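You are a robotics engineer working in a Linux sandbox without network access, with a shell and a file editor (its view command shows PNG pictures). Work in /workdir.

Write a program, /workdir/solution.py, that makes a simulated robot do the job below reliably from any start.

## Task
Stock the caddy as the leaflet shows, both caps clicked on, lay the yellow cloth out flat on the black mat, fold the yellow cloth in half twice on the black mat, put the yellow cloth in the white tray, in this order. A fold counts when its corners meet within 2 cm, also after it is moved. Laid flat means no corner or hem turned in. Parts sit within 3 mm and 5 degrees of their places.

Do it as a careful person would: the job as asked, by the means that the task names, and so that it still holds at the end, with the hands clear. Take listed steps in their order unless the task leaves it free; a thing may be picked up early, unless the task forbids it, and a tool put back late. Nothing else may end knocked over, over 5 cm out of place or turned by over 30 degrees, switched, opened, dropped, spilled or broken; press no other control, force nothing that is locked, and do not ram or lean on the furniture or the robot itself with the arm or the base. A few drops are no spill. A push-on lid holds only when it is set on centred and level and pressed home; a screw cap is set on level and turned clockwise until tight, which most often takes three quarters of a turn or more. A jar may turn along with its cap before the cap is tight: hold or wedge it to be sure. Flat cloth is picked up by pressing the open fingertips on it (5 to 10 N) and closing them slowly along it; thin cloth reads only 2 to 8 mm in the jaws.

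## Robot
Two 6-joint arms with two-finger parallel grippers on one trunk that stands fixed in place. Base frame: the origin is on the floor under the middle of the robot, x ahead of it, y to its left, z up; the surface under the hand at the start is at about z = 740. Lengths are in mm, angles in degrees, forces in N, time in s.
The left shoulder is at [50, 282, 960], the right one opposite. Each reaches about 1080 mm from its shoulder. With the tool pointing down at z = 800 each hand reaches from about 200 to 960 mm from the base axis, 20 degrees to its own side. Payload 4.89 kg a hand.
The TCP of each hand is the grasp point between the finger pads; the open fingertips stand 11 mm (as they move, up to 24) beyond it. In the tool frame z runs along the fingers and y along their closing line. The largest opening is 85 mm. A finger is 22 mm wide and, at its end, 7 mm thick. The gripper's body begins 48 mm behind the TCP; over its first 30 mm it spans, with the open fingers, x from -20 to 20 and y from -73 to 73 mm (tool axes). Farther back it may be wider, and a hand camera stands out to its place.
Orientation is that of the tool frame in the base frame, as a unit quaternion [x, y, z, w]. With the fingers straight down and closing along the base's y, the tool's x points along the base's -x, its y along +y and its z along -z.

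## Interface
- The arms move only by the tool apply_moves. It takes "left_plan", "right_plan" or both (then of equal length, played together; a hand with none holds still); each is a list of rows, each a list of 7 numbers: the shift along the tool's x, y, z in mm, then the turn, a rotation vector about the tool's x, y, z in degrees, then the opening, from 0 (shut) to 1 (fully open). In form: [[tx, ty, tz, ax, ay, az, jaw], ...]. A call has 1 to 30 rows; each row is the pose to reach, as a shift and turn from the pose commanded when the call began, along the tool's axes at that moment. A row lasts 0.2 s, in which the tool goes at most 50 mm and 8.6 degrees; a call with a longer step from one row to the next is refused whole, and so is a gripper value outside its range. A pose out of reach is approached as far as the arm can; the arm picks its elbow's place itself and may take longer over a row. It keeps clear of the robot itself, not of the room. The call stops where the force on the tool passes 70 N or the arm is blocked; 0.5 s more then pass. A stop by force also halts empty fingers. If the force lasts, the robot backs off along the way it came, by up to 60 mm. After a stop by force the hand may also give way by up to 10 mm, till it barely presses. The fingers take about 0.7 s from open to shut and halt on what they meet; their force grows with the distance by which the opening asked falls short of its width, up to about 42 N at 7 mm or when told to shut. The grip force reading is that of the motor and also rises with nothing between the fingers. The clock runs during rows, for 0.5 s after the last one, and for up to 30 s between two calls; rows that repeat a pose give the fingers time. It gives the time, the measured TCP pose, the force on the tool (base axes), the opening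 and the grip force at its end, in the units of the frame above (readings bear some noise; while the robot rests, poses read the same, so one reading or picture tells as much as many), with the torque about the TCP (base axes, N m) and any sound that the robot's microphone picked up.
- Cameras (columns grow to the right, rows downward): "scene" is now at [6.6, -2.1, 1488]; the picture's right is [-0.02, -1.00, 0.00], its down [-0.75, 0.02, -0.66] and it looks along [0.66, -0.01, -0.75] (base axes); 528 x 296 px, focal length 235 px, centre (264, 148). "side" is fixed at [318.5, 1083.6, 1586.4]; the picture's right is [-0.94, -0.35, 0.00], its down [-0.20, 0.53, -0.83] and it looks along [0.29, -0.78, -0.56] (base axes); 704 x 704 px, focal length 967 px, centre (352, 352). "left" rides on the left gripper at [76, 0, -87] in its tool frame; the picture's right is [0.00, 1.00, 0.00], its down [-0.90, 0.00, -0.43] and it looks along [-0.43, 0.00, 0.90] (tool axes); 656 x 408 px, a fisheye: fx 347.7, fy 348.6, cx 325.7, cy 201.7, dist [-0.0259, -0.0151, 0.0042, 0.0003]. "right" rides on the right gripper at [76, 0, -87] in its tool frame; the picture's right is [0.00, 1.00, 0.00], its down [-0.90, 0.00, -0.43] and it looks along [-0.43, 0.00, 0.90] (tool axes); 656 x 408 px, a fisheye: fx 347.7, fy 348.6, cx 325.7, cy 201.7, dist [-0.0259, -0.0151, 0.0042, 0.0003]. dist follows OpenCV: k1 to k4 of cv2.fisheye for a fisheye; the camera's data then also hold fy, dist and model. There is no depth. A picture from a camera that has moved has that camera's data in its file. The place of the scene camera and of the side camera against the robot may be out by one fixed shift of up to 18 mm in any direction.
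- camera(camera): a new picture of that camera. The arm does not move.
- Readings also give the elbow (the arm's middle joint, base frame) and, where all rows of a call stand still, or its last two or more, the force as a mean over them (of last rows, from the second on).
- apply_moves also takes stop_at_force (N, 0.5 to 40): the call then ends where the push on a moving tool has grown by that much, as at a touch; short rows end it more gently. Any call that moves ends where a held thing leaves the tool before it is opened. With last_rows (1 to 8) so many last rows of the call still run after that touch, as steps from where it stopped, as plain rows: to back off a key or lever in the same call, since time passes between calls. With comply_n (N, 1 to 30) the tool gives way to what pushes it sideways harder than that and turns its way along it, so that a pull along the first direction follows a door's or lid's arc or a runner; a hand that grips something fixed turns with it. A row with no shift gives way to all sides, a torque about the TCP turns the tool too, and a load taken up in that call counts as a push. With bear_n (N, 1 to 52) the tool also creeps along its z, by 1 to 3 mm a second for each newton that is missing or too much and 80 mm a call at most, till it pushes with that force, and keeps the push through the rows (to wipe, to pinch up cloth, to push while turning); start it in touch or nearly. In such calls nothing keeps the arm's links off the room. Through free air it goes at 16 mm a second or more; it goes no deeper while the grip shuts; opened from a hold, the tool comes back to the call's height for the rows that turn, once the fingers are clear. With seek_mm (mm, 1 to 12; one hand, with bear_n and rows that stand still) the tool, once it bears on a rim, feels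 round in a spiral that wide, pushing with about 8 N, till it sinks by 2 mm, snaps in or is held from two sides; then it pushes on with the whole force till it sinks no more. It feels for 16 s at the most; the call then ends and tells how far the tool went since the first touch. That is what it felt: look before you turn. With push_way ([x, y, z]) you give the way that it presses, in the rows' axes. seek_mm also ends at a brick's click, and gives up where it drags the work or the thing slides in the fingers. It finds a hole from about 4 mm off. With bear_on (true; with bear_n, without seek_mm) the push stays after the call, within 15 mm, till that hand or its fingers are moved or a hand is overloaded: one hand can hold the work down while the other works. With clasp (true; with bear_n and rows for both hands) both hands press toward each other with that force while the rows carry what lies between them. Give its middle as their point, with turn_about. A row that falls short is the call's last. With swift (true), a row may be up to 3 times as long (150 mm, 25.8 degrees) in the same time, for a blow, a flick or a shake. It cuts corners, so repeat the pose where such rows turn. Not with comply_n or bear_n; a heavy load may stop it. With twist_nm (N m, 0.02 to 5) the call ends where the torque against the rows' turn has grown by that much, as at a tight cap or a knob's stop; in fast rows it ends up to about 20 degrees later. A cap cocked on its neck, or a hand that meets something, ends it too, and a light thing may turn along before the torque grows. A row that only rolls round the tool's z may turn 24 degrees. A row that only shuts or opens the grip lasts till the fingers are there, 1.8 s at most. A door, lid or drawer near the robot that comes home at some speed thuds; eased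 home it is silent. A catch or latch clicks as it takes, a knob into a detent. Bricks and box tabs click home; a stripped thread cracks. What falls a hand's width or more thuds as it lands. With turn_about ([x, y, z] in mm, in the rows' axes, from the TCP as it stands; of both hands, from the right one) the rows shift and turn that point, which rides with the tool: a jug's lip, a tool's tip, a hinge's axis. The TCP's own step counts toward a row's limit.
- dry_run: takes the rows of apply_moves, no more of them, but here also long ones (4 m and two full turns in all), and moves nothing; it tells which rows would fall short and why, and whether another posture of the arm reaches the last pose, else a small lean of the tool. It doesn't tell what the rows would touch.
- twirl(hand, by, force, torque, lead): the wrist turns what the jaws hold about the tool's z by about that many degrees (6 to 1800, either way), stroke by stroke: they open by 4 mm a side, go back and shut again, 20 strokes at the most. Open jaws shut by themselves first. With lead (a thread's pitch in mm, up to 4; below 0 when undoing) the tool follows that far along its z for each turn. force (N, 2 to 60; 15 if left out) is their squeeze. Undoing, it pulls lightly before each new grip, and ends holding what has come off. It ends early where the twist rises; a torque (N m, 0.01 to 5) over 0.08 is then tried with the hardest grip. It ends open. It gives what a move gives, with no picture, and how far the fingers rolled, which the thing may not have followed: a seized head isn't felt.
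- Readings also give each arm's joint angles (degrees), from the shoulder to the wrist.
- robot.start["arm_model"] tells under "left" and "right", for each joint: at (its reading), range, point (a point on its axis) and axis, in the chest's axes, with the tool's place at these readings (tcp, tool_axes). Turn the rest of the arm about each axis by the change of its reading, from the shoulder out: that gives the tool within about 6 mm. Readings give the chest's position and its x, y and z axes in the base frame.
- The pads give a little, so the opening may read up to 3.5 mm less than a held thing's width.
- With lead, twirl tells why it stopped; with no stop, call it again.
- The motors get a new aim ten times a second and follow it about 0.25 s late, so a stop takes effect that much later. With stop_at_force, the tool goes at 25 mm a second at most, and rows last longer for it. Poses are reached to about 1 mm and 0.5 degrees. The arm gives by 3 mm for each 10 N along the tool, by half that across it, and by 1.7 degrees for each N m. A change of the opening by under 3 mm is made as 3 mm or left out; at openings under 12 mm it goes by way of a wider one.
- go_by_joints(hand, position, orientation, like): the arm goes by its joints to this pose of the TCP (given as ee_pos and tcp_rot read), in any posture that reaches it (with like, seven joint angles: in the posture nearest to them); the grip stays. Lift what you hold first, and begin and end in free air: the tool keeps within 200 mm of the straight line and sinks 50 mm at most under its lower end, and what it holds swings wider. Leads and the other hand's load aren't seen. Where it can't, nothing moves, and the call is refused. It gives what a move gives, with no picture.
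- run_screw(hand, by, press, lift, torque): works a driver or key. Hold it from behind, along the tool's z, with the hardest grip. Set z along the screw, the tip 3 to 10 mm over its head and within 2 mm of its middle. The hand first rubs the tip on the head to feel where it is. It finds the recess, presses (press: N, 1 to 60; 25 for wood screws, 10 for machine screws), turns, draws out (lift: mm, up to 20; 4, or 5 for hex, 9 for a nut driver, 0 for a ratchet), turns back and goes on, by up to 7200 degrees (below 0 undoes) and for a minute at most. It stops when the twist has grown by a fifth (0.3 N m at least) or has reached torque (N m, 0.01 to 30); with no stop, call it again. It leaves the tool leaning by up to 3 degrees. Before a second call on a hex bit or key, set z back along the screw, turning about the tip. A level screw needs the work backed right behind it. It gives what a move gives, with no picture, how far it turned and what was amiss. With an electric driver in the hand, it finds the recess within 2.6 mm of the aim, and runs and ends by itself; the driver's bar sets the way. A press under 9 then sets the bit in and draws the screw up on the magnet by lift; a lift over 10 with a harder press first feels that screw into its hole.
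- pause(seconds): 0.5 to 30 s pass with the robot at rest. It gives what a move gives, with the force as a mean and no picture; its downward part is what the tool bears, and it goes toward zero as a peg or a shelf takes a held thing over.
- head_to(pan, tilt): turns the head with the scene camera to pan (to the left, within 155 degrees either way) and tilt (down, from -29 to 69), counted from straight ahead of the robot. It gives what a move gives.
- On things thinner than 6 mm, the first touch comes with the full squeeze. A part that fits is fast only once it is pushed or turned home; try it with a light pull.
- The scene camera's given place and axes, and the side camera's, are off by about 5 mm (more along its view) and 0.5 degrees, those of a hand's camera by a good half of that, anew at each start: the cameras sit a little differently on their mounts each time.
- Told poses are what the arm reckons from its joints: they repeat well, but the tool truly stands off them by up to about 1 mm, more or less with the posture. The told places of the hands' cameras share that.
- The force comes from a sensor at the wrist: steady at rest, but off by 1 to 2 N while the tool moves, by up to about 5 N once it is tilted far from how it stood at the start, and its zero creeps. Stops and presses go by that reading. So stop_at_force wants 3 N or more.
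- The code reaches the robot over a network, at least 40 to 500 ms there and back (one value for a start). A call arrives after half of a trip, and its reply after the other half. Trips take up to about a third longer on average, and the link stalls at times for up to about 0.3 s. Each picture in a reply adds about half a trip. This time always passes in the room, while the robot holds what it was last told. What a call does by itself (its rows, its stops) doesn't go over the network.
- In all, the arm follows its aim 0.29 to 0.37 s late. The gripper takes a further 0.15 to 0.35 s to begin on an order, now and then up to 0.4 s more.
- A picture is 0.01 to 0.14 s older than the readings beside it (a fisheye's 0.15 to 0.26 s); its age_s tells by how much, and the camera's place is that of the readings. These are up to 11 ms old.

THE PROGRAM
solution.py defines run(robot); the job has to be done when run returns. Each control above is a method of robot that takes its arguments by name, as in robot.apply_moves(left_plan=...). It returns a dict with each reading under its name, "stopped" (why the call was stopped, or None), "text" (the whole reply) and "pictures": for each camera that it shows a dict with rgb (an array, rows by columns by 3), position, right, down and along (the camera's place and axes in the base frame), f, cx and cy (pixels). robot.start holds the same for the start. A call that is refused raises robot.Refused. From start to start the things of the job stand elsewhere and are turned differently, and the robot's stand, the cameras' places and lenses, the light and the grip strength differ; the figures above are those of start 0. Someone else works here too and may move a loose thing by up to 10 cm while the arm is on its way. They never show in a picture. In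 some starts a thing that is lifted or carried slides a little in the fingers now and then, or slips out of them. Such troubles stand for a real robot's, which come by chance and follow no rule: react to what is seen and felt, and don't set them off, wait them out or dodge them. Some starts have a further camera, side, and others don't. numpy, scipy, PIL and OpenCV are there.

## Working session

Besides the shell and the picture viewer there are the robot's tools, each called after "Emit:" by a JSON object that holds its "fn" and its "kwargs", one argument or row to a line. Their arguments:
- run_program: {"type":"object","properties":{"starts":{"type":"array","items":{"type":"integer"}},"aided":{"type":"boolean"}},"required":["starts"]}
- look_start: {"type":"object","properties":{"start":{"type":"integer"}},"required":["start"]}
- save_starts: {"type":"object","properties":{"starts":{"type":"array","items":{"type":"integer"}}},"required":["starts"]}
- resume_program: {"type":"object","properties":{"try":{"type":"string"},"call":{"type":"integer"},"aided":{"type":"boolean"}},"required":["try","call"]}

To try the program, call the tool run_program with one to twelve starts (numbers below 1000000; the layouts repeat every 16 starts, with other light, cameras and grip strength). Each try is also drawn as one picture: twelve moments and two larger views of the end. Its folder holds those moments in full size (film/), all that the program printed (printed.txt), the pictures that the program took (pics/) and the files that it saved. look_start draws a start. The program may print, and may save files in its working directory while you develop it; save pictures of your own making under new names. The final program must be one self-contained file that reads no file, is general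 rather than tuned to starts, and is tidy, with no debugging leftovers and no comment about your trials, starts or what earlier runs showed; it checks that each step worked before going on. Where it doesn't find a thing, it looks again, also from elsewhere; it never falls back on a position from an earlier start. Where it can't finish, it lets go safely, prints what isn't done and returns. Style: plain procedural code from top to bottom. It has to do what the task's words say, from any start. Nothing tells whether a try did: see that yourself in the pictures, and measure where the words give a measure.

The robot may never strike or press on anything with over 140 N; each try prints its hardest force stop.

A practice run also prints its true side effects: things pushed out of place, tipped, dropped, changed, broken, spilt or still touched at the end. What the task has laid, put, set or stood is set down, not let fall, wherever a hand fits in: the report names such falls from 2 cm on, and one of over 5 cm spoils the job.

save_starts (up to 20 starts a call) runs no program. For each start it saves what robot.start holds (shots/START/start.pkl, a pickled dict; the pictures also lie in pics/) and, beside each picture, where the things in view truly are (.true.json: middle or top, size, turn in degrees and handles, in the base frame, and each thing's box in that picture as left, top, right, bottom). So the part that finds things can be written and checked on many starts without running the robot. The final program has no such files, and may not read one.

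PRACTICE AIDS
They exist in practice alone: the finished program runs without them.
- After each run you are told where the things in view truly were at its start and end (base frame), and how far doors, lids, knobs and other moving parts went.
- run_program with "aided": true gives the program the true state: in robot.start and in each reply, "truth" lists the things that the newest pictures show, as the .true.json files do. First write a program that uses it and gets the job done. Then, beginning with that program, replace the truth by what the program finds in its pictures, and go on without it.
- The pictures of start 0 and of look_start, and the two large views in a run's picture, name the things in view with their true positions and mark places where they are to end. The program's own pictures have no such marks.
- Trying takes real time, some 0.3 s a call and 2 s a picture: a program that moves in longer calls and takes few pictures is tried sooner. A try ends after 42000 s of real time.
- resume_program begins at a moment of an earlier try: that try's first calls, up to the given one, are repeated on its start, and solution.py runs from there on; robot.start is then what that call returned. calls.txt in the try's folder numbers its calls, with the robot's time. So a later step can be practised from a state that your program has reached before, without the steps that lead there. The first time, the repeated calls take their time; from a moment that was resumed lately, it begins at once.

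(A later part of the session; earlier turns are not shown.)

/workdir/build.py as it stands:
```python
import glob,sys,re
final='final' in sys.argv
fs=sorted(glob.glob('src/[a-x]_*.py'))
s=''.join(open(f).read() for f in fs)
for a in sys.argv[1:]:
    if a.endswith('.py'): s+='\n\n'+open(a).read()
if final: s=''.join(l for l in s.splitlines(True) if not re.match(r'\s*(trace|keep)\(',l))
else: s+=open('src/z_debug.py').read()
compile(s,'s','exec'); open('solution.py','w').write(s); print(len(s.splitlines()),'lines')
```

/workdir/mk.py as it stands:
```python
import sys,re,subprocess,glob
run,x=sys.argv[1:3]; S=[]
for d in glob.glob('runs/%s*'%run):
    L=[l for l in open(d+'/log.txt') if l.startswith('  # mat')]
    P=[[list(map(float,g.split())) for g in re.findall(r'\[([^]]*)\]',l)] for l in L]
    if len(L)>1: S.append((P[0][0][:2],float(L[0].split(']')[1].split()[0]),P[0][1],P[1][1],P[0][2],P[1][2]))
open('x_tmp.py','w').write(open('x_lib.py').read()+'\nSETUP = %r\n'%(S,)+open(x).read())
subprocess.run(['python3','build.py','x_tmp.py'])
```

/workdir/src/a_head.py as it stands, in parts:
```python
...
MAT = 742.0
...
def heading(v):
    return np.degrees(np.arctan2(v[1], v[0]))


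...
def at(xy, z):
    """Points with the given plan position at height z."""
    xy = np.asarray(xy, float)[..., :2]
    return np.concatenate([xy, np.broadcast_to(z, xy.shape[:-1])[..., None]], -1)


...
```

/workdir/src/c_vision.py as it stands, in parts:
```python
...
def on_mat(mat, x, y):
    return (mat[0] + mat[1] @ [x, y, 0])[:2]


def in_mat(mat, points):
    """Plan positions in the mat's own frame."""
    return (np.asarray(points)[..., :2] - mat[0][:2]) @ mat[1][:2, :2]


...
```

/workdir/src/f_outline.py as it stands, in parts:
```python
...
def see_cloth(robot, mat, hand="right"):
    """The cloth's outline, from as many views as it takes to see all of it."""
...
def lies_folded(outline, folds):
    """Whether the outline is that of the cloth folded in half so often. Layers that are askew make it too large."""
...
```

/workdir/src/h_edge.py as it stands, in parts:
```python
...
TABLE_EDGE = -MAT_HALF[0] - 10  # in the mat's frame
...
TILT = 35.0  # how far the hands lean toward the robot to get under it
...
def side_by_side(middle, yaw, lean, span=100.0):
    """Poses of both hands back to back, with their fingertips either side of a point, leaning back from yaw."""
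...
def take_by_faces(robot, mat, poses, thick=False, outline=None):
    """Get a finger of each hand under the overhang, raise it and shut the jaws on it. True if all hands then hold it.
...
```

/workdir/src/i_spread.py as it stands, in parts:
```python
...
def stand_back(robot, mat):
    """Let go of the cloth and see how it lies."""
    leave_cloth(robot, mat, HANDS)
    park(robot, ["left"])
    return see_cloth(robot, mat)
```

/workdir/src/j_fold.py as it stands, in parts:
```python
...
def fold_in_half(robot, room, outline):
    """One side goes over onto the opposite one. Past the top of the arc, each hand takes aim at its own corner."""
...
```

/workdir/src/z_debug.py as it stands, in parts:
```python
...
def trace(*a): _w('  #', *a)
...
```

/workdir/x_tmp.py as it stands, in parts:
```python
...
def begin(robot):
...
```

View /workdir/v/audit.png

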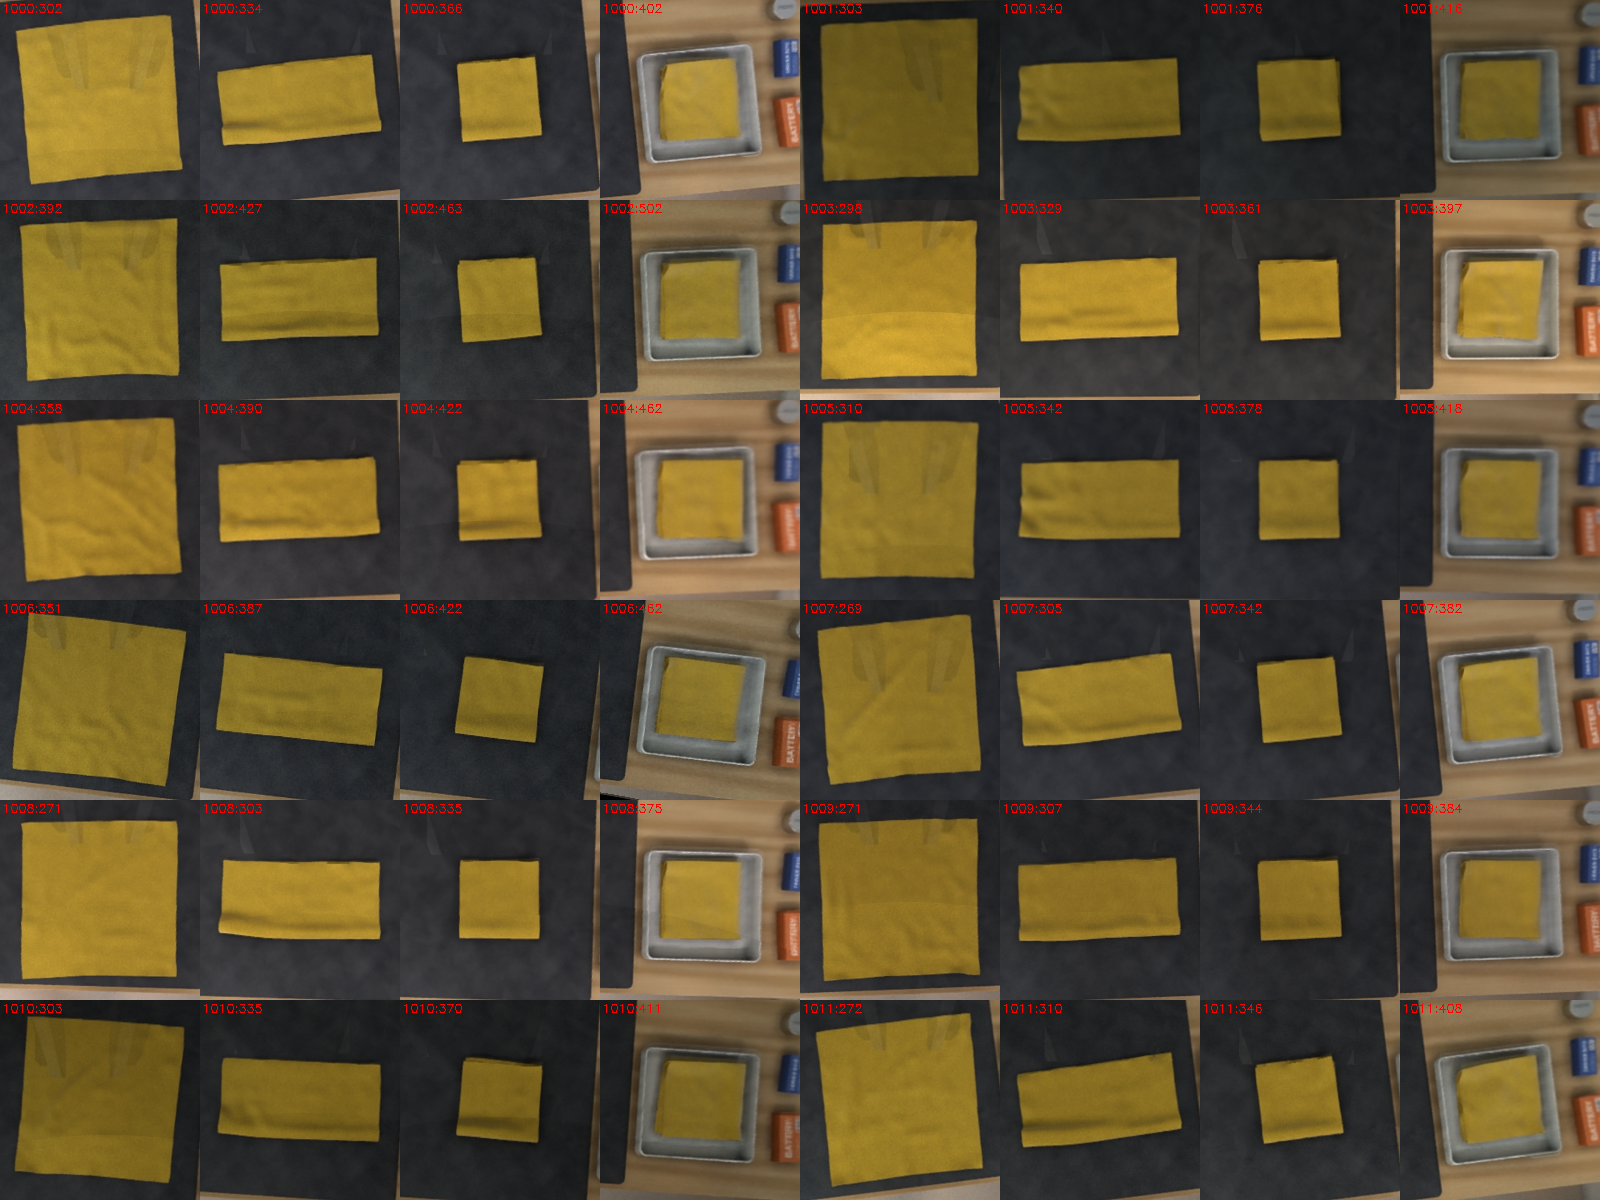

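View /workdir/runs/118_start1000/film.png

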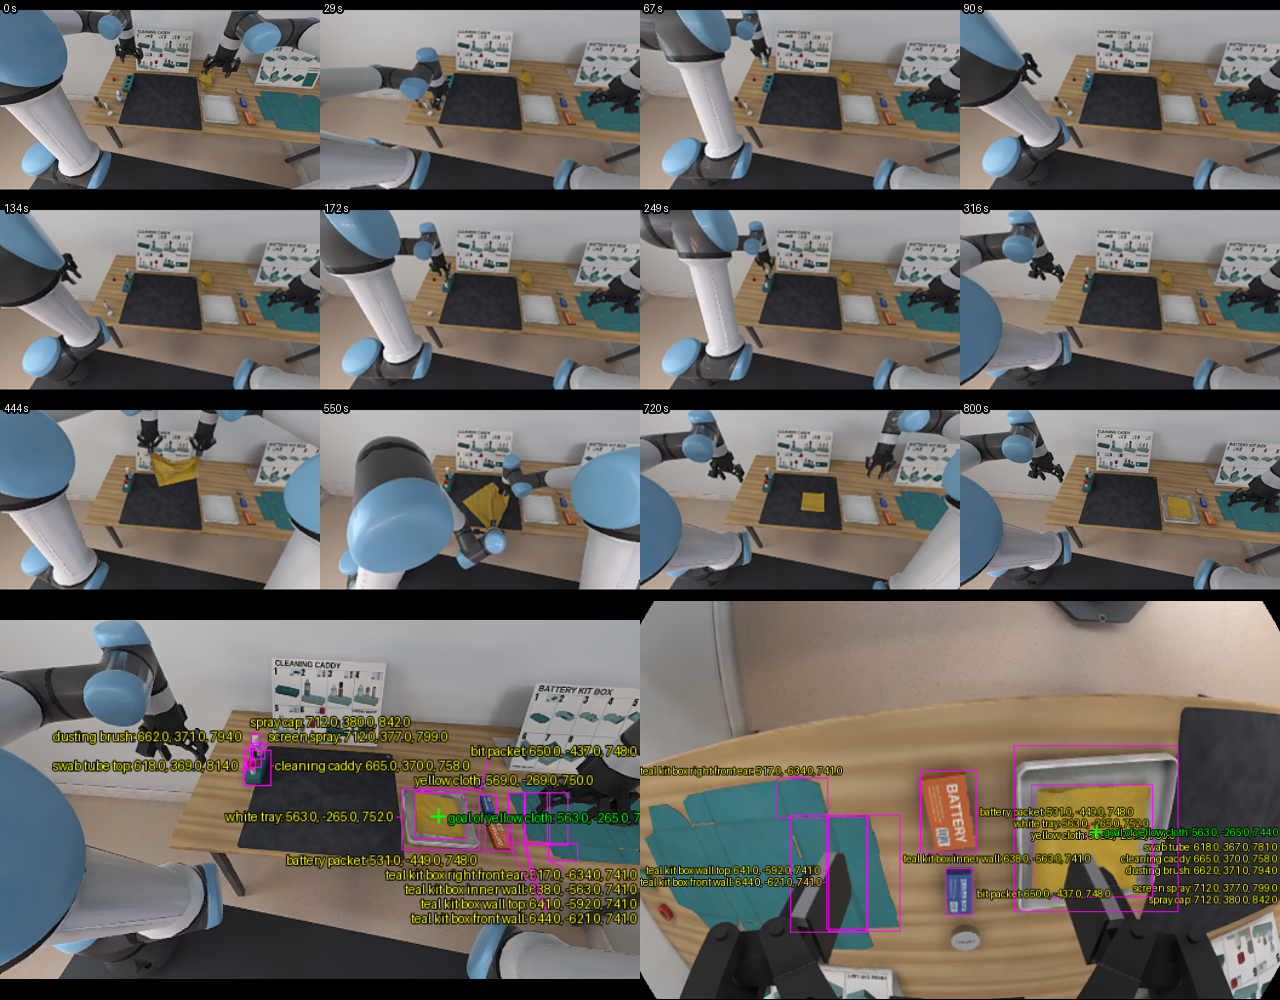

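```bash
cd /workdir; cat src/d_parts.py src/e_caddy.py
```

```text
# ---------------------------------------------------------------- finding the caddy and its parts

CADDY_HALF = (75.0, 28.0)
CADDY_TOP = 772.5
HOLE_DEPTH = 26.0
HOLES = {"spray": (-47.0, 17.8), "brush": (2.0, 13.3), "tube": (47.0, 10.3)}  # place along the caddy, radius
PARTS_AREA = (280, -300), (1000, 680)

# profile: (height, radius) from the foot up; rings: the circles that show as edges; bands: (height, colours);
# grip: height of the TCP over the foot; width: what the jaws read there.
PARTS = {
    "spray": dict(profile=[(0, 16.2), (1, 17), (75, 17), (80, 13.5), (80.1, 10.5), (91.5, 10.5), (92, 6.7), (103, 6.7)],
                  rings=[(0.5, 16.8), (75, 17), (80, 13.5), (80.1, 10.5), (91.5, 10.5), (103, 6.7)],
                  bands=[(8, "blue"), (25, "blue"), (73, "blue"), (77, "blue"), (87, "white")], crown="white",
                  grip=70.0, width=34.0),
    "brush": dict(profile=[(0, 11.7), (1, 12.5), (51.5, 12.5), (52, 11), (64, 11), (85, 13.5), (93, 9.3)],
                  rings=[(0.5, 12.3), (52, 11), (64, 11), (85, 13.5), (93, 9.3)],
                  bands=[(10, "brown"), (35, "brown"), (74, "bristle"), (85, "bristle")], crown="bristle",
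                  grip=58.0, width=25.0),
    "tube": dict(profile=[(0, 8.7), (1, 9.5), (64.8, 9.5), (66, 8.3), (66.1, 7), (72, 6.5)],
                 rings=[(0.5, 9.3), (66, 8.3)],
                 bands=[(8, "white"), (32, "white"), (58, "white")], crown="green",
                 grip=60.0, width=19.0),
    "white cap": dict(profile=[(0, 13.5), (28, 13.5)], rings=[(0, 13.5), (27.8, 13.3)],
                      bands=[(7, "white"), (22, "white")], crown="white", grip=29.0, width=27.0),
    "red top": dict(profile=[(0, 12), (21, 12)], rings=[(0, 12), (20.8, 11.8)],
                    bands=[(5, "red"), (16, "red")], crown="red", grip=28.0, width=24.0),
}


def height_of(name):
    return PARTS[name]["profile"][-1][0]


def radius_of(name, z):
    return np.interp(z, *np.transpose(PARTS[name]["profile"]), left=0, right=0)


def fit_caddy(views, caddy, stocked, slack, **options):
    rims = [ring(np.array([x, 0, 0]), r) for name, (x, r) in HOLES.items() if name not in stocked]
    *caddy, met = fit_edges(views, lambda eye: joined(rims + frame_edges(*CADDY_HALF, 3, 24)), *caddy, slack, **options)
    return caddy, met


def caddy_pattern(xy):
    out = outside_box(xy, *CADDY_HALF)
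    in_hole = np.any([length(xy - [x, 0]) < r for x, r in HOLES.values()], 0)
    return np.where((out < 0) & ~in_hole, 1, np.where(out < 5, -1, 0))


def part_edges(name, eye, above=-1.0):
    """The edges of a part that show from an eye, in the part's own frame."""
    profile = PARTS[name]["profile"]
    curves = [ring(UP * z, r) for z, r in PARTS[name]["rings"]]
    for (z0, r0), (z1, r1) in zip(profile, profile[1:]):
        slope = (r1 - r0) / (z1 - z0)
        cosine = (r0 + slope * (eye[2] - z0)) / length(eye[:2])
        if z1 - z0 > 7 and abs(cosine) < 0.95:
            for side in (-1, 1):
                out = at(toward(heading(eye) + side * np.degrees(np.arccos(cosine))), 0)
                line = np.linspace(out * r0 + UP * z0, out * r1 + UP * z1, int((z1 - z0) / 3) + 3)[1:-1]
                curves.append((line, np.tile(unit(out * slope + UP), (len(line), 1))))
    points, tangents = joined(curves)
    rays = points[:, None] + np.arange(1.0, 110, 1.5)[:, None] * unit(eye - points)[:, None]
    hidden = (length(rays[..., :2]) < radius_of(name, rays[..., 2]) - 0.15).any(1) | (points[:, 2] < above)
    return points[~hidden], tangents[~hidden]


def likeness(views, name, feet, axis, above=-1.0):
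    """How well the part would explain the views with its foot at each of these places: about 0.5 to 1 where it is."""
    part, top = PARTS[name], height_of(name)
    total, weight = 0.0, 0.0
    for view in views:
        sight = unit(view["position"] - (feet + axis * top / 2))
        side = unit(np.cross(axis, sight))
        front = np.cross(side, axis)
        for z, colour in part["bands"]:
            if z > above:
                middle, r = feet + axis * z, radius_of(name, z)
                inner = np.stack([middle + r * (s * side + np.sqrt(1 - s * s) * front) for s in (-0.75, 0, 0.75)])
                outer = np.stack([middle + s * (r + 4) * side for s in (-1, 1)])
                seen = shown(view, inner).mean(0)
                total += colour_at(view, colour, inner).mean(0) - 0.8 * seen * colour_at(view, colour, outer).mean(0)
                weight += seen
        r = radius_of(name, top)
        middle, beyond = feet + axis * (top - 2), np.cross(sight, side)
        inner = np.stack([middle + 0.7 * r * d for d in (side, -side, front, -front)])
        outer = middle + beyond * (7 + r * np.abs(sight @ axis))[:, None]
        seen = shown(view, inner).mean(0)
        total += 2 * (colour_at(view, part["crown"], inner).mean(0) - 0.6 * seen * colour_at(view, part["crown"], outer))
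        weight += 2 * seen
    return total / np.maximum(weight, 0.45 * len(views) * (len(part["bands"]) + 2))


def fit_part(views, name, foot, axis, slack, above=-1.0):
    """Refine a part's foot and axis on its edges. slack: across and along it (mm), and its lean (degrees)."""
    across, along, lean = slack
    axes = swing(UP, axis + [1e-6, 0, 0])
    steps = [np.arange(-int(2 * s), int(2 * s) + 1) for s in (across, across, along)]
    feet = foot + np.stack(np.meshgrid(*steps), -1).reshape(-1, 3) @ axes.T
    support = 0.0
    for view in views:
        points, tangents = part_edges(name, (view["position"] - foot) @ axes, above)
        support += edge_support(view, feet[:, None] + points @ axes.T, tangents @ axes.T)
    foot, axes, met = fit_edges(views, lambda eye: part_edges(name, eye, above), feet[np.argmax(support)], axes,
                                [across, across, along, lean, lean, 0.01], (3, 2, 1.5))
    return foot, axes[:, 2], met


def is_hollow(views, name, foot):
    """Whether a standing cap has its open end up: its inside is unevenly lit, while its top is even."""
    disc = np.vstack([ring(foot + UP * height_of(name), share * radius_of(name, 1), 12)[0] for share in (0.3, 0.5, 0.7)])
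    levels = [np.percentile(sample(view["smooth"], project(view, disc)).sum(1), (10, 90)) for view in views]
    trace("hollow", name, levels)
    return np.mean([low / high for low, high in levels]) < 0.72


def top_places(views, name, spots, z):
    """Those spots at height z that have the colour of the part's top, with table or mat around them."""
    points = at(spots.reshape(-1, 2), z)
    rim = ring(0, radius_of(name, height_of(name)) - 1, 4)[0]
    shares = [sum(colour_at(view, PARTS[name]["crown"], points + off) for view in views) for off in (0, *rim)]
    points = points[np.maximum(shares[0], np.mean(shares[1:], 0) / 2) > 0.6 * min(len(views), 3) / 3]
    around = at(points[:, None, :2] + 30 * toward(np.arange(0, 360, 45)), TABLE)
    ground = sum(colour_at(view, colour, around).sum(1) for view in views for colour in ("wood", "black"))
    return points[ground > 0.3 * sum(shown(view, around).sum(1) for view in views)]


def search_part(views, name, spots, lying=False):
    """The best (score, foot, axis) for a part that stands, or lies, on the table with its top over one of the spots."""
    top, guesses = height_of(name), []
    tops = top_places(views, name, spots, TABLE + (PARTS[name]["width"] / 2 if lying else top - 3))
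    for axis in at(toward(np.arange(0, 360, 10)), 0) if lying else [UP]:
        feet = tops - axis * (top - 3)
        scores = likeness(views, name, feet, axis)
        for _ in range(4):
            if len(feet):
                guesses.append((scores.max(), feet[scores.argmax()], axis))
                apart = length(feet - feet[scores.argmax()]) > 15
                feet, scores = feet[apart], scores[apart]
    best = 0.0, None, None
    for score, foot, axis in sorted(guesses, key=lambda guess: -guess[0])[:8 if lying else 4]:
        foot, axis, met = fit_part(views, name, foot, axis, (2, 2, 4) if lying else (3, 0.1, 0.01))
        if (score + met) / 2 > best[0]:
            best = (score + met) / 2, foot, axis
    return best


def search_fallen(views, name, spots):
    standing, lying = search_part(views, name, spots), search_part(views, name, spots, lying=True)
    return lying if lying[0] > standing[0] + 0.1 else standing

# ---------------------------------------------------------------- stocking the caddy

CARRY = 866.0  # the height at which a carried part's foot, or a fingertip, clears all the others
HOSTS = {"white cap": ("spray", 80.5, 103.0), "red top": ("tube", 56.5, 72.0)}  # what it goes on, its seat and top
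FLAT_SLACK = [5, 5, 0.01, 0.01, 0.01, 3]
FREE_SPOT = (-60, -40)  # where on the mat a fallen part is stood up again
RIGHTING_YAW = -130.0  # and the way its top is laid for that


def seat_of(caddy, name):
    """Where the foot of a part belongs."""
    place, axes = caddy
    host, z, _ = HOSTS.get(name, (name, 0, 0))
    return place + axes @ [HOLES[host][0], 0, z - HOLE_DEPTH]


def survey(robot, mat, again=False):
    """Views of the table left of the mat; again takes them from other places and of the mat too."""
    spots = [(-130, 410, 90, 25), (10, 230, 90, 6), (140, 410, 90, 25)]
    if again:
        spots = [(80, 330, 0, 8), (-130, 330, 0, 22), (-130, 0, 0, 18), (20, 20, 0, 10)]
    rise(robot, ["left"], 900)
    return [look_from(robot, "left", at(on_mat(mat, x, y), 1110), yaw, pitch) for x, y, yaw, pitch in spots]


def work_yaw(caddy):
    """The yaw for work at the caddy: the fingers across it and the camera at its emptier end."""
    middle = middle_yaw("left", caddy[0])
    return middle + np.clip(wrap(heading(-caddy[1][:, 0]) - middle), -165, 165)


def find_caddy(robot, mat, views, stocked, before=None):
    """The caddy's top middle and axes. If the views don't show it, more are taken and added to them."""
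    yaws = np.arange(0, 360, 5) if before is None else heading(before[1][:, 0]) + np.arange(-85, 90, 5)
    for again in (False, True, None):
        if views:
            middle, yaw, score = match_plan(views, "teal", CADDY_TOP, *PARTS_AREA, caddy_pattern, 90, yaws, 2.5)
            if score > 0.25:
                caddy, met = fit_caddy(views, (at(middle, CADDY_TOP), turn(UP * yaw)), stocked, [5, 5, 0.02, 0.5, 0.3, 3])
                trace("caddy", score, caddy[0], heading(caddy[1][:, 0]), met)
                if met > 0.35:
                    return before if before and length(caddy[0] - before[0]) < 3 else caddy
        if again is not None:
            views += survey(robot, mat, again or len(views) > 1)
    raise Stuck("the caddy was not found")


def calibrate_on_caddy(robot, caddy, views):
    views = look_both_ways(robot, "left", caddy[0], 965) + views[-1:]
    exact, met = fit_caddy(views, caddy, [], [5, 5, 0.02, 1, 0.6, 3], calibrate=True)
    trace("calibrated", exact[0], heading(exact[1][:, 0]), rotvec(swing(UP, exact[1][:, 2])), met, mount["left"])
    return exact


def obstacles(mat, caddy, stocked, loose):
    """What the hand has to keep off, as upright cylinders (x, y, radius, top)."""
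    place, axes = caddy
    things = [(*(place + axes @ [x, y, 0])[:2], 12, CADDY_TOP + 3) for x in range(-65, 66, 13) for y in (-18, 18)]
    things += [(*on_mat(mat, MAT_HALF[0] + 50 + 0.5 * z, y), 10, TABLE + z + 20) for y in range(0, 320, 20) for z in (0, 50, 100, 200)]
    for name, (foot, axis) in {**loose, **{name: (seat_of(caddy, name), UP) for name in stocked}}.items():
        for z in np.linspace(0, height_of(name), 9):
            x, y, level = foot + axis * z
            things.append((x, y, radius_of(name, z), level + 12 * (z < height_of(name) or axis[2] < 0.5)))
    return np.array(things)


def clearance(place, axes, opening, things):
    """The least room beside the hand as it comes down to this pose."""
    half, end = opening / 2, tip(opening)
    boxes = [(0, 11, half + 8, end), (0, 14, half + 17, end - 22), (0, 18, half + 32, end - 40), (0, 21, 70, -48),
             (0, 50, 70, -78), (76, 32, 35, -62)]  # middle and half size in x, half size in y, lowest z
    room = 40.0
    for middle, half_x, half_y, z in boxes:
        corner = place + axes @ [middle, 0, z]
        near = things[things[:, 3] > corner[2] - abs(axes[2, 0]) * half_x - 4]
        local = np.abs((near[:, :2] - corner[:2]) @ unit(axes[:2, :2].T).T)
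        room = np.min(length(np.maximum(local - [half_x, half_y], 0)) - near[:, 2], initial=room)
    return room


def grasp_yaw(place, opening, things, liked, every=5):
    """The yaw, out of those a whole number of steps from the liked one, that leaves the hand enough room."""
    middle = middle_yaw("left", place)
    yaws = middle + np.clip(wrap(liked + np.arange(0, 360, every) - middle), -165, 165)
    return max(yaws, key=lambda yaw: min(clearance(place, down(yaw), opening, things), 20) - abs(yaw - yaws[0]) / 60)


def come_down(robot, place, free_to):
    """Go down to a place, feeling for anything in the way below the height free_to. True if it got there."""
    if pose("left")[0][2] > free_to + 10:
        go(robot, "left", at(place, free_to), ease=2)
    return go(robot, "left", place, step=5, settle=1, stop_at_force=4)


def holds(name):
    return abs(now["left_width"] - PARTS[name]["width"]) < 4 and asked["left"] == 0


def let_go(robot):
    if asked["left"] == 0:
        jaws(robot, ["left"], min(now["left_width"] + 16, FULL))
    rise(robot, ["left"], CARRY + 24, step=25)


def set_down(robot, place, axes):
    """Put the held part down with the tool in this pose."""
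    rise(robot, ["left"], place[2] + CARRY - TABLE, ease=2)
    if go(robot, "left", at(place, pose("left")[0][2]), axes, ease=2):
        come_down(robot, place - UP, place[2] + 25)
    let_go(robot)


def pick_part(robot, name, foot, things, liked_yaw):
    """Take a standing part. Gives its foot and axis in the tool's frame, or None with the hand empty and raised."""
    part, floor = PARTS[name], foot[2]
    opening = part["width"] + 18
    axes = down(grasp_yaw(foot + UP * part["grip"], opening, things, liked_yaw))
    go(robot, "left", at(foot, CARRY + 20), axes, opening, settle=1)
    score, foot, _ = search_part([look(robot, "left")], name, plan_grid(foot[:2] - 12, foot[:2] + 12, 2))
    trace("hover", name, score, foot, foot is not None and clearance(foot + UP * part["grip"], axes, opening, things))
    if score > 0.5 and come_down(robot, at(foot, floor + part["grip"]), CARRY):
        view = look(robot, "left")
        there = likeness([view], name, at(foot, floor)[None], UP)[0]
        foot, _, met = fit_part([view], name, at(foot, floor), UP, (1.5, 0.02, 0.3))
        trace("between", name, there, foot, met, pose("left")[0])
        if there > 0.3 and met > 0.3:
            if length((foot - pose("left")[0])[:2]) > 1:
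                go(robot, "left", at(foot, pose("left")[0][2]))
            jaws(robot, ["left"], 0)
            place, axes = pose("left")
            if holds(name) and rise(robot, ["left"], CARRY + part["grip"], ease=2) and holds(name):
                return (foot - place) @ axes * [1, 0, 1], UP @ axes
    let_go(robot)
    return None


def right_part(robot, mat, name, foot, axis, things):
    """One step toward standing a fallen part up: onto the free mat, or there a quarter turn with the hand leaning."""
    part, spot, way = PARTS[name], on_mat(mat, *FREE_SPOT), RIGHTING_YAW
    opening, lying = part["width"] + 18, abs(axis[2]) < 0.5
    middle = foot + axis * height_of(name) / 2
    yaw = heading(axis) if lying else way
    if length(middle[:2] - spot) > 110 or abs(wrap(yaw - way)) > 25:
        z = tip(part["width"]) + 3 if lying else part["grip"]
        place = at(middle, floor_at(mat, middle) + z)
        grasp = grasp_yaw(place, opening, things, yaw, 180 if lying else 5)
        take, put = (place, down(grasp)), (at(spot, MAT + z), down(grasp + way - yaw))
    elif lying:
        take = at(foot + axis * part["grip"], MAT + 25), down(yaw, 55)
        put = at(spot, MAT + part["grip"]), down(way, -35)
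    else:
        take = at(middle[:2] - (25 - part["width"] / 2) * toward(way), MAT + part["grip"]), down(way, -35)
        put = at(spot, MAT + 25), down(way + 180, 55)
    if go(robot, "left", at(take[0], CARRY + 30), take[1], opening) and come_down(robot, take[0], CARRY):
        jaws(robot, ["left"], 0)
        if holds(name):
            set_down(robot, *put)
    let_go(robot)


def find_held(view, name, held):
    """Where the part sits in the fingers now (its foot and axis in the tool's frame), and whether it has slid."""
    place, axes = pose("left")
    best = first = fit_part([view], name, place + axes @ held[0], axes @ held[1], (0.6, 0.03, 1.0))
    if first[2] < 0.45:
        swung = [axes @ turn([0, lean, 0]) for lean in (0, -8, 8, -16, 16)]
        fits = [fit_part([view], name, place + a @ held[0], a @ held[1], (2, 5, 4)) for a in swung]
        best = max([first] + fits, key=lambda fit: fit[2] + 0.15 * (fit is first))
    trace("held", name, (best[0] - place) @ axes, best[1] @ axes, first[2], best[2])
    return ((best[0] - place) @ axes, best[1] @ axes), best is not first


def pose_for(held, foot, axis, yaw):
    """The pose of the tool that brings a held part's foot to a place and its axis into a direction."""
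    axes = swing(down(yaw) @ held[1], axis) @ down(yaw)
    return foot - axes @ held[0], axes


def sight_seat(view, caddy, stocked, name):
    """The caddy and the part's seat as this close view shows them, or None if the caddy isn't there."""
    caddy, met = fit_caddy([view], caddy, stocked, FLAT_SLACK, reaches=(4, 2.5, 1.5))
    seat = seat_of(caddy, name)
    trace("sight caddy", name, seat, met)
    if name in HOSTS:
        host, z, _ = HOSTS[name]
        foot, axis, met = fit_part([view], host, seat_of(caddy, host), caddy[1][:, 2], (1, 0.1, 0.1), HOLE_DEPTH + 1)
        seat = foot + axis * z
        trace("sight host", name, seat, met)
    return (caddy, seat) if met > 0.3 else None


def gap_to(seat, axis, held):
    place, axes = pose("left")
    return (place + axes @ held[0] - seat) @ axis


def clicked():
    return any(sound in str(now.get("heard", "")) for sound in ("snap", "click"))


def push_home(robot, name, seat, axis, held):
    """Push a part that has entered its seat the rest of the way, a little at a time."""
    for _ in range(10):
        if clicked() if name in HOSTS else gap_to(seat, axis, held) < 1.5:
            return True
        if gap_to(seat, axis, held) < -5 or now["left_force"][2] > (35 if name in HOSTS else 12):
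            break
        shift(robot, "left", -2.5 * axis, settle=1)
        trace("pushed", gap_to(seat, axis, held), now.get("heard"))
    if name in HOSTS:
        return clicked() or press_cap(robot, seat + axis * height_of(name), axis)
    return gap_to(seat, axis, held) < 8


def press_cap(robot, top, axis):
    """Let go of a cap that has been set on and press it home with the shut fingertips."""
    let_go(robot)
    axes = swing(-pose("left")[1][:, 2], axis) @ pose("left")[1]
    go(robot, "left", top + axis * (CARRY + 34 - top[2]), axes)
    jaws(robot, ["left"], 0)
    go(robot, "left", top + axis * (tip(0) - 3), step=5, stop_at_force=4)
    play(robot, {"left": [(*pose("left"), 0)] * 12}, bear_n=52)
    trace("pressed", gap_to(top, axis, [UP * tip(0)]), now.get("heard"))
    home = clicked()
    shift(robot, "left", 30 * axis, step=10)
    return home


def put_in(robot, mat, caddy, stocked, name, gripped):
    """Bring the held part to its seat and push it home. Gives the caddy and whether the part is in."""
    mouth = HOSTS[name][2] - HOSTS[name][1] if name in HOSTS else HOLE_DEPTH
    nudges = [at(toward(137.5 * k) * 0.45 * np.sqrt(max(k - 1, 0)), 0) for k in range(14)]
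    seat, near, held = seat_of(caddy, name), False, gripped
    for _ in range(len(nudges) + 6):
        axis, yaw = caddy[1][:, 2], work_yaw(caddy)
        if near:
            go(robot, "left", *pose_for(held, seat + axis * (mouth + 5), axis, yaw), step=5, settle=2, stop_at_force=6)
        else:
            go(robot, "left", *pose_for(held, seat + axis * (CARRY - seat[2]), axis, yaw), ease=2, settle=2)
        if not holds(name) or not nudges:
            break
        view = look(robot, "left")
        held, slid = find_held(view, name, gripped)
        if slid:
            gripped = held
        sighted = sight_seat(view, caddy, stocked, name)
        if not sighted:
            rise(robot, ["left"], CARRY + held[0][2])
            caddy = find_caddy(robot, mat, [], stocked, caddy)
            seat, near = seat_of(caddy, name), False
            continue
        caddy, seat = sighted
        if slid or not near:
            near = True
            continue
        place, axes = pose_for(held, seat + nudges.pop(0), axis, yaw)
        depths = np.r_[mouth + np.array([4, 4, 3, 2, 1, 0, -1, -2]), np.arange(mouth - 4, -5, -2.0)]
        play(robot, {"left": [(place + axis * d, axes, 0) for d in depths]}, stop_at_force=5)
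        gap = gap_to(seat, axis, held)
        trace("set", name, gap, now.get("heard"), pose("left")[0] + pose("left")[1] @ held[0] - seat - axis * gap)
        if holds(name) and gap < (6 if name in HOSTS else mouth - 10) and push_home(robot, name, seat, axis, held):
            return caddy, True
        if not holds(name):
            break
        if name not in HOSTS and 1.5 < abs(gap - mouth) < 10:
            # The foot stands on the caddy's top, which tells how far it really is from the fingers.
            gripped = held = held[0] + unit(held[0] - CAMERA) * (gap - mouth), held[1]
        shift(robot, "left", axis * max(mouth + 5 - gap_to(seat, axis, held), 3), step=10)
    return caddy, False


def find_parts(views, mat, caddy, names, search):
    """The foot and axis of those of the named parts that the views show loose on the table."""
    spots = plan_grid(*PARTS_AREA, 2.0).reshape(-1, 2)
    x, y = in_mat(mat, spots).T
    spots = spots[(x > -MAT_HALF[0] - 20) & (y > -MAT_HALF[1]) & ((x < MAT_HALF[0] + 20) | (y > MAT_HALF[1]))]
    spots = spots[outside_box((spots - caddy[0][:2]) @ caddy[1][:2, :2], *CADDY_HALF) > 3]
    loose = {}
    for name in names:
        score, foot, axis = search(views, name, spots)
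        trace("part", name, score, foot, axis)
        if score > 0.5:
            loose[name] = foot, axis
            for z in np.arange(0, height_of(name), 10):
                spots = spots[length(spots - (foot + axis * z)[:2]) > PARTS[name]["width"] / 2 + 6]
    return loose


def inspect_part(robot, name, foot, axis):
    """Look closely at a part that may have fallen. Gives its foot and axis."""
    middle = (foot + axis * height_of(name) / 2)[:2]
    views = look_both_ways(robot, "left", middle, 975)
    score, *found = search_fallen(views, name, plan_grid(middle - 70, middle + 70, 2))
    trace("inspected", name, score, *found)
    if score > 0.45:
        foot, axis = found
    if name in HOSTS and axis[2] > 0.5 and is_hollow(views, name, foot):
        return foot + UP * height_of(name), -UP
    if name in HOSTS and axis[2] < 0.5 and axis[:2] @ toward(RIGHTING_YAW) < 0:
        return foot + axis * height_of(name), -axis
    return foot, axis


def shows_seated(views, caddy, stocked, name):
    capped = any(HOSTS[cap][0] == name for cap in stocked if cap in HOSTS)
    score = likeness(views, name, seat_of(caddy, name)[None], caddy[1][:, 2], -1 if name in HOSTS else HOLE_DEPTH + 4)[0]
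    trace("seated", name, score)
    return capped or score > 0.2


def stock_caddy(robot, mat):
    """Put the parts in, in the leaflet's order. Gives the caddy."""
    stocked, caddy, failures = [], None, 0
    while failures < 12:
        views = survey(robot, mat)
        if caddy is None:
            caddy = calibrate_on_caddy(robot, find_caddy(robot, mat, views, stocked), views)
        else:
            caddy = find_caddy(robot, mat, views, stocked, caddy)
        unseen = [name for name in PARTS if name not in stocked or not shows_seated(views, caddy, stocked, name)]
        loose = find_parts(views, mat, caddy, unseen, search_part)
        doubtful = failures or len(loose) < len(unseen)
        if doubtful:
            views += survey(robot, mat, again=True)
            loose = find_parts(views, mat, caddy, unseen, search_fallen)
        stocked = [name for name in stocked if name not in loose]
        if len(stocked) == len(PARTS):
            return caddy
        name = next(name for name in PARTS if name not in stocked)
        failures += 1
        if name not in loose:
            failures += 3
            continue
        foot, axis = inspect_part(robot, name, *loose.pop(name)) if doubtful else loose.pop(name)
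        things = obstacles(mat, caddy, stocked, loose)
        if axis[2] < 0.5:
            right_part(robot, mat, name, foot, axis, things)
            continue
        held = pick_part(robot, name, at(foot, floor_at(mat, foot)), things, work_yaw(caddy))
        if held:
            caddy, seated = put_in(robot, mat, caddy, stocked, name, held)
            if seated:
                stocked, failures = stocked + [name], 0
            elif holds(name):
                set_down(robot, *pose_for(held, at(on_mat(mat, *FREE_SPOT), MAT), UP, 0))
            let_go(robot)
    raise Stuck("the %s could not be put in its place" % name)
```

```bash
cd /workdir; cat x_lib.py x_e3.py ed.py; cat t26.py; cat lg.sh; ./lg.sh 116_start263 296 335 | cut -c1-230
```

```text
V = dict(face=13, sink=1.5, less=4, tries=1, bite=36, l1=[[4, 15], [1, -6]], l2=[[3, 22], [5, -19]], over=0, xs=[-4, -5, -9, -7, 1], zs=[-34, -26, -16, -5, 11], **{'in': 52})
def begin(robot):
    note(robot.start)
    T = {t["name"]: t for t in robot.camera(camera="scene")["truth"]}
    m, yaw, ml, mr, nl, nr = min(SETUP, key=lambda s: length(np.array(s[0]) - T["black mat"]["top"][:2]))
    for hand in HANDS:
        asked[hand] = min(now[hand + "_width"], FULL) if now[hand + "_width"] > 11 else 0
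    mount.update(left=np.array(ml), right=np.array(mr)); neutral.update(left=np.array(nl), right=np.array(nr))
    mat = [np.array([*m, 742.]), turn(UP * yaw)]
    caddy = (np.array(T["cleaning caddy"]["centre"]), turn(UP * T["cleaning caddy"]["yaw"]))
    t = T["white tray"]
    return dict(mat=mat, caddy=caddy, tray=(np.array(t.get("top", t.get("centre"))), turn(UP * wrap(t["yaw"], 90))), lane=lane_of(mat), middle=(at(on_mat(mat, np.clip(620 - mat[0][0], -60, 45), lane_of(mat)[0] + 20), MAT), mat[1]))

def truth(robot, cam="right"):
    T = {t["name"]: t for t in robot.camera(camera=cam)["truth"]}
    return np.array(T["yellow cloth"]["own_corners"]) if "yellow cloth" in T else None

def peek(robot, what, hand="left"):
    T = {t["name"]: t for t in robot.camera(camera=hand)["truth"]}
    if "yellow cloth" in T:
        c = np.array(T["yellow cloth"]["own_corners"]); trace("REL", what, c[1, :2].astype(int).tolist(), (c - [*c[1, :2], 743]).astype(int).tolist())

def nudge(robot, hand, place, by, force=5, opening=0):
    way = unit(by)
    grip = (np.array(place, float), left_of(way), wrap(heading(way), 180))
    hover(robot, {hand: grip}, opening, 0)
    play(robot, {hand: [(*pose(hand), opening)] * 9}, bear_n=force)
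    p, a = pose(hand)
    play(robot, {hand: [(p + at(by, 0) * s, a, opening) for s in (.2, .4, .6, .8, 1, 1)]}, bear_n=force)
    rise(robot, [hand], 830, step=15)
def run(robot):
    room = begin(robot)
    outline = see_cloth(robot, room["mat"])
    for folds in range(1, 3):
        trace("DO", ["fold1", "fold2", "tray"][folds])
        (fold_in_half if folds < 2 else put_away)(robot, room, outline)
        outline = stand_back(robot, room["mat"])
        if not lies_folded(outline, min(folds + 1, 2)): break
def sub(f,a,b,n=1):
    f='/workdir/src/'+f if '/' not in f else f
    s=open(f).read(); assert s.count(a)>=1,(f,a); open(f,'w').write(s.replace(a,b) if n==0 else s.replace(a,b,n))
def between(f,a,b,new):
    f='/workdir/src/'+f; s=open(f).read(); i=s.index(a); j=s.index(b,i) if b else len(s); open(f,'w').write(s[:i]+new+s[j:])
import glob,re,sys,numpy as np
# movement of the far corners between measuring, scooping and shutting
for d in sorted(sum([glob.glob('runs/%s*'%a) for a in sys.argv[1:]],[])):
    s=int(d.split('start')[1])%16; yaw=np.radians([-1,2,-4,7,4,3,-7,0,6,2,2,0,3,0,-7,6][s]); a=np.array([np.cos(yaw),np.sin(yaw),0])
    out=[];pre=None;c=None
    for l in open(d+'/log.txt'):
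        m=re.search(r"'yellow cloth', (\[\[.*?\]\])",l)
        if m: c=np.array(eval(m[1]),float)
        if '# edge' in l: pre=c; o=np.argsort(c@a); k=0
        if 'CAM right take_side' in l:
            k+=1
            if k==1: out.append('|')
            out.append('%.0f/z%d'%(((c-pre)@a)[o[2:]].mean(),c[o[:2],2].min()-743))
    print(d[14:],*out)
#!/bin/bash
# lg.sh dir from to [pattern]
awk -v a=$2 -v b=$3 '/^[0-9]/{n=$1} n>=a&&n<=b' runs/$1/log.txt | grep -E "${4:-yellow|#|jaws|left the|real}" | sed -E "s/\('(cleaning|screen|dusting|swab|spray|battery|bit|pick|leaflet|black|teal)[^)]*\) ?//g; s/\('yellow cloth', //; s/, /,/g; s/\.[0-9]([],])/\1/g" | cut -c1-150
  # still there 1.00 146
302 rise/go_through 8 t595 7s l [480,-104,805] F[-1,-1,-1] w66.0 g0 r [684,-107,804] F[0,0,1] w66.5 g0 row 3 (right hand): the held thing left the too
306 CAM right stand_back/see_cloth [[734,-44,743],[730,-43,748],[440,-34,734],[444,-27,732]],0.51,755.0)
  # outline 4 True 0.50 [-265.33 -149.97] [37.56  8.68]
  # TRUE [[734,-44,743],[730,-43,748],[440,-34,734],[444,-27,732]] 0.51 755.00 CENTRE 582.42 -107.67 gaps [6,8,287,290,291,294]
  # edge [17.89 21.6 ] -61.03 (-70,10)
  # still there 0.97 148
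317 CAM right take_side/take_by_faces [[734,-44,743],[730,-42,748],[440,-35,734],[444,-28,732]],0.51,755.0)
320 CAM right take_side/take_by_faces [[729,-39,743],[725,-38,748],[446,-37,766],[447,-29,762]],0.49,772.0)
322 CAM left fold_in_half/corner_at [[729,-39,743],[725,-38,748],[650,-45,832],[650,-37,829]],0.28,838.0)
  # corner left [728.48 -41.99] [-5.62 -0.75]
  # corner right [ 725.46 -181.89] [-4.74  4.51]
325 CAM right fold_and_put_away/fold_in_half [[728,-39,743],[725,-38,747],[712,-47,772],[711,-40,770]],0.24,780.0)
326 fold_in_half/jaws 1 t641 24s l [711,-56,775] F[0,0,-2] w45.5 g0 r [706,-161,778] F[-2,1,1] w44.5 g0  
330 CAM right stand_back/see_cloth [[728,-38,743],[725,-38,748],[735,-46,751],[731,-43,763]],0.27,763.0)
  # outline 2 True 0.27 [-112.32 -150.12] [39.11  5.87]
  # TRUE [[728,-38,743],[725,-38,748],[735,-46,751],[731,-43,763]] 0.27 763.00 CENTRE 659.67 -109.17 gaps [6,13,13,13,17,21]
  # folded? 2 [-1.87  0.7   1.75  5.9 ] 3.72 5.97
  # DO tray
  # tray [ 624.9  -400.07] 0 0.74
  # edge [-280.54 -130.8 ] 2.68 (-70,10)
```

```bash
cd /workdir; cat > x_e8.py <<'EOF'
INSET = 11
SECOND_LANDING = (4, 17 - 21 + INSET), (5, -19 - 21 + INSET)
def take_side(robot, mat, outline):
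    x, y = in_mat(mat, outline).T
    right, left = np.sort(y[np.abs(x - TABLE_EDGE - 5) < 5])[[0, -1]]
    folded = left - right < 220
    inset, span = (INSET, 100) if folded else (13, left - right - 26)
    poses = side_by_side(at(on_mat(mat, TABLE_EDGE, left - inset - span / 2), MAT), heading(mat[1][:, 0]), TILT, span)
    return take_by_faces(robot, mat, poses, folded, outline)
def run(robot):
    room = begin(robot)
    outline = see_cloth(robot, room["mat"])
    trace("DO fold2")
    fold_in_half(robot, room, outline)
    outline = stand_back(robot, room["mat"])
    lies_folded(outline, 2)
EOF
python3 mk.py 116_start263 x_e8.py; python3 ex.py 116_start263 2 317 320 325 330; cat ex.py
```

```text
1868 lines
from dev import *
import os
d=sys.argv[1]; ims=[];lab=[]
for a in sys.argv[3:]:
    dd,n=(a.split(':') if ':' in a else (d,a))
    if '_' not in dd: dd=d.split('_')[0]+'_start'+dd
    if n[0]=='o':
        im=cv2.imread('runs/%s/o%03d.png'%(dd,int(n[1:])))[45:-45,45:-45,::-1]; im=np.uint8(np.clip(im*(215/np.percentile(im[...,0],90)),0,255)); im=cv2.resize(im,(300,300),interpolation=cv2.INTER_AREA)
    else:
        v=view(dd,int(n)); im=v['rgb'][60:360,175:475].astype(float); im=np.uint8(np.clip((im/255)**.7*270,0,255))
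    ims.append(im); lab.append(a)
mont(ims,"v/a.png",int(sys.argv[2]),0.85,lab)
```

Emit:
{"fn": "resume_program", "kwargs": {
  "try": "116_start263",
  "call": 312,
  "aided": true
}}

```text
start 263: the program ran to its end; ended at 664 s after 29 calls; force stops 0; side effects: none; picture: runs/119_start263/film.png
truly, at the start (base frame, mm): cleaning caddy middle [762.0, 356.0, 756.0], turned -176.0 degrees; screen spray middle [602.0, 297.0, 792.0], turned -162.0 degrees; dusting brush middle [596.0, 376.0, 787.0], turned -50.0 degrees; swab tube middle [529.0, 302.0, 773.0], turned -17.0 degrees; spray cap middle [476.0, 247.0, 754.0], turned -140.0 degrees; swab tube top middle [539.0, 361.0, 750.0], turned 76.0 degrees; yellow cloth middle [883.0, -337.0, 763.0], its own corners [[873.0, -345.0, 741.0], [982.0, -318.0, 742.0], [879.0, -392.0, 774.0], [778.0, -367.0, 741.0]], 23% lying open; black mat top [697.0, -37.0, 742.0], turned -90.0 degrees; white tray top [626.0, -402.0, 744.0], turned -90.0 degrees; white tray middle [626.0, -402.0, 752.0], turned -90.0 degrees; bit packet middle [696.0, -582.0, 748.0], turned -4.0 degrees; pick tin middle [791.0, -583.0, 748.0], turned -90.0 degrees; battery packet middle [576.0, -582.0, 748.0], turned 3.0 degrees; teal kit box inner wall middle [670.0, -706.0, 741.0], turned to -0.0 degrees (shut 90.0, open 0.0); teal kit box wall top middle [670.0, -735.0, 741.0], turned to -0.0 degrees (shut 90.0, open 0.0); teal kit box front wall middle [670.0, -764.0, 741.0], turned to -0.0 degrees (shut 90.0, open 0.0)
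truly, at the end (base frame, mm): cleaning caddy middle [762.0, 356.0, 756.0], turned -176.0 degrees; screen spray middle [809.0, 359.0, 797.0], turned -121.0 degrees; dusting brush middle [760.0, 355.0, 793.0], turned -50.0 degrees; swab tube middle [716.0, 352.0, 779.0], turned -18.0 degrees; spray cap middle [809.0, 359.0, 840.0], turned -139.0 degrees; swab tube top middle [716.0, 352.0, 813.0], turned 77.0 degrees; yellow cloth middle [659.0, -110.0, 748.0], its own corners [[729.0, -42.0, 743.0], [726.0, -40.0, 747.0], [735.0, -49.0, 747.0], [728.0, -43.0, 759.0]], 26% lying open; black mat top [697.0, -37.0, 742.0], turned -90.0 degrees; white tray top [626.0, -402.0, 744.0], turned -90.0 degrees; leaflet middle [1052.0, 12.0, 873.0], turned -90.0 degrees
truly, parts that move: teal kit box inner wall turns from 90 (shut) to 0 (open) degrees: -0 at the start, -0 to -0 on the way, -0 at the end; teal kit box wall top turns from 90 (shut) to 0 (open) degrees: -0 at the start, -0 to -0 on the way, -0 at the end; teal kit box front wall turns from 90 (shut) to 0 (open) degrees: -0 at the start, -0 to -0 on the way, -0 at the end; teal kit box right front ear turns from 90 (shut) to 0 (open) degrees: -0 at the start, -0 to -0 on the way, -0 at the end
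```

```bash
cd /workdir; ./lg.sh 119_start263 0 40 | cut -c1-200; python3 ex.py 116_start263 4 317 320 325 o330 119_start263:14 119_start263:17 119_start263:22 119_start263:o29 2>&1 | tail -1
```

```text
1 CAM scene begin [[734,-44,743],[730,-43,748],[440,-34,734],[444,-27,732]],0.51,755.0) ('white tray',[626,-402,752],0) 
  # outline 4 True 0.51 [-265.34 -149.97] [37.54 10.17]
  # TRUE [[734,-44,743],[730,-43,748],[440,-34,734],[444,-27,732]] 0.51 755.00 CENTRE 582.42 -106.92 gaps [6,8,287,290,291,294]
  # DO fold2
  # edge [17.94 21.51] -60.70 (-70,10)
  # still there 1.00 147
14 CAM right take_side/take_by_faces [[734,-44,743],[730,-42,748],[440,-35,734],[444,-27,732]],0.51,755.0)
17 CAM right take_side/take_by_faces [[729,-42,743],[725,-40,748],[446,-36,766],[447,-29,763]],0.49,774.0)
19 CAM left fold_in_half/corner_at [[729,-42,743],[725,-40,748],[650,-44,830],[650,-36,827]],0.28,842.0)
  # corner left [728.13 -44.24] [-5.91 -2.76]
  # corner right [ 725.2  -183.49] [-5.06  2.94]
22 CAM right fold_in_half [[729,-42,743],[725,-40,747],[711,-49,771],[710,-41,769]],0.25,783.0)
23 fold_in_half/jaws 1 t652 9s l [712,-48,776] F[0,0,-1] w45.2 g0 r [705,-152,778] F[-1,0,1] w44.5 g0  
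27 CAM right stand_back/see_cloth [[729,-42,743],[726,-40,747],[735,-49,747],[728,-43,759]],0.26,770.0)
  # outline 2 True 0.26 [-113.82 -148.65] [39.12  7.37]
  # TRUE [[729,-42,743],[726,-40,747],[735,-49,747],[728,-43,759]] 0.26 770.00 CENTRE 658.92 -107.67 gaps [5,10,13,13,15,16]
  # folded? 2 [-4.48 -1.66  3.46  7.21] 5.85 8.24
real time 87.64
TypeError: 'NoneType' object is not subscriptable
```

```bash
cd /workdir; python3 ex.py 116_start263 4 317 320 325 o330 119_start263:14 119_start263:17 119_start263:22 119_start263:o27 2>&1 | tail -1
```

```text
TypeError: 'NoneType' object is not subscriptable
```

View /workdir/v/a.png

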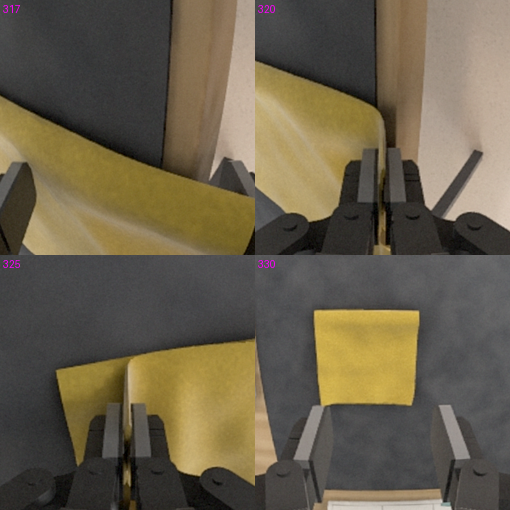

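```bash
cd /workdir; cat > x_e8.py <<'EOF'
def run(robot):
    room = begin(robot)
    outline = see_cloth(robot, room["mat"])
    trace("DO fold2")
    fold_in_half(robot, room, outline)
    outline = stand_back(robot, room["mat"])
    lies_folded(outline, 2)
EOF
cat > var.sh <<'EOF'
#!/bin/bash
# var.sh RUN exp 'sed script'
python3 mk.py $1 $2 >/dev/null; cp solution.py /tmp/before.py; sed -i -E "$3" solution.py; diff /tmp/before.py solution.py | grep -c '^>'
EOF
cat > last.sh <<'EOF'
#!/bin/bash
for d in $(ls runs | tail -${1:-1}); do echo $d; ./lg.sh $d 0 99 'fold_in_half|TRUE|folded|approach' | grep -v corner_at | tail -${2:-4}| cut -c1-170; done
EOF
chmod +x var.sh last.sh; ./var.sh 116_start263 x_e8.py 's/\[TILT, -15\]/[TILT, -27]/'
```

```text
1
```

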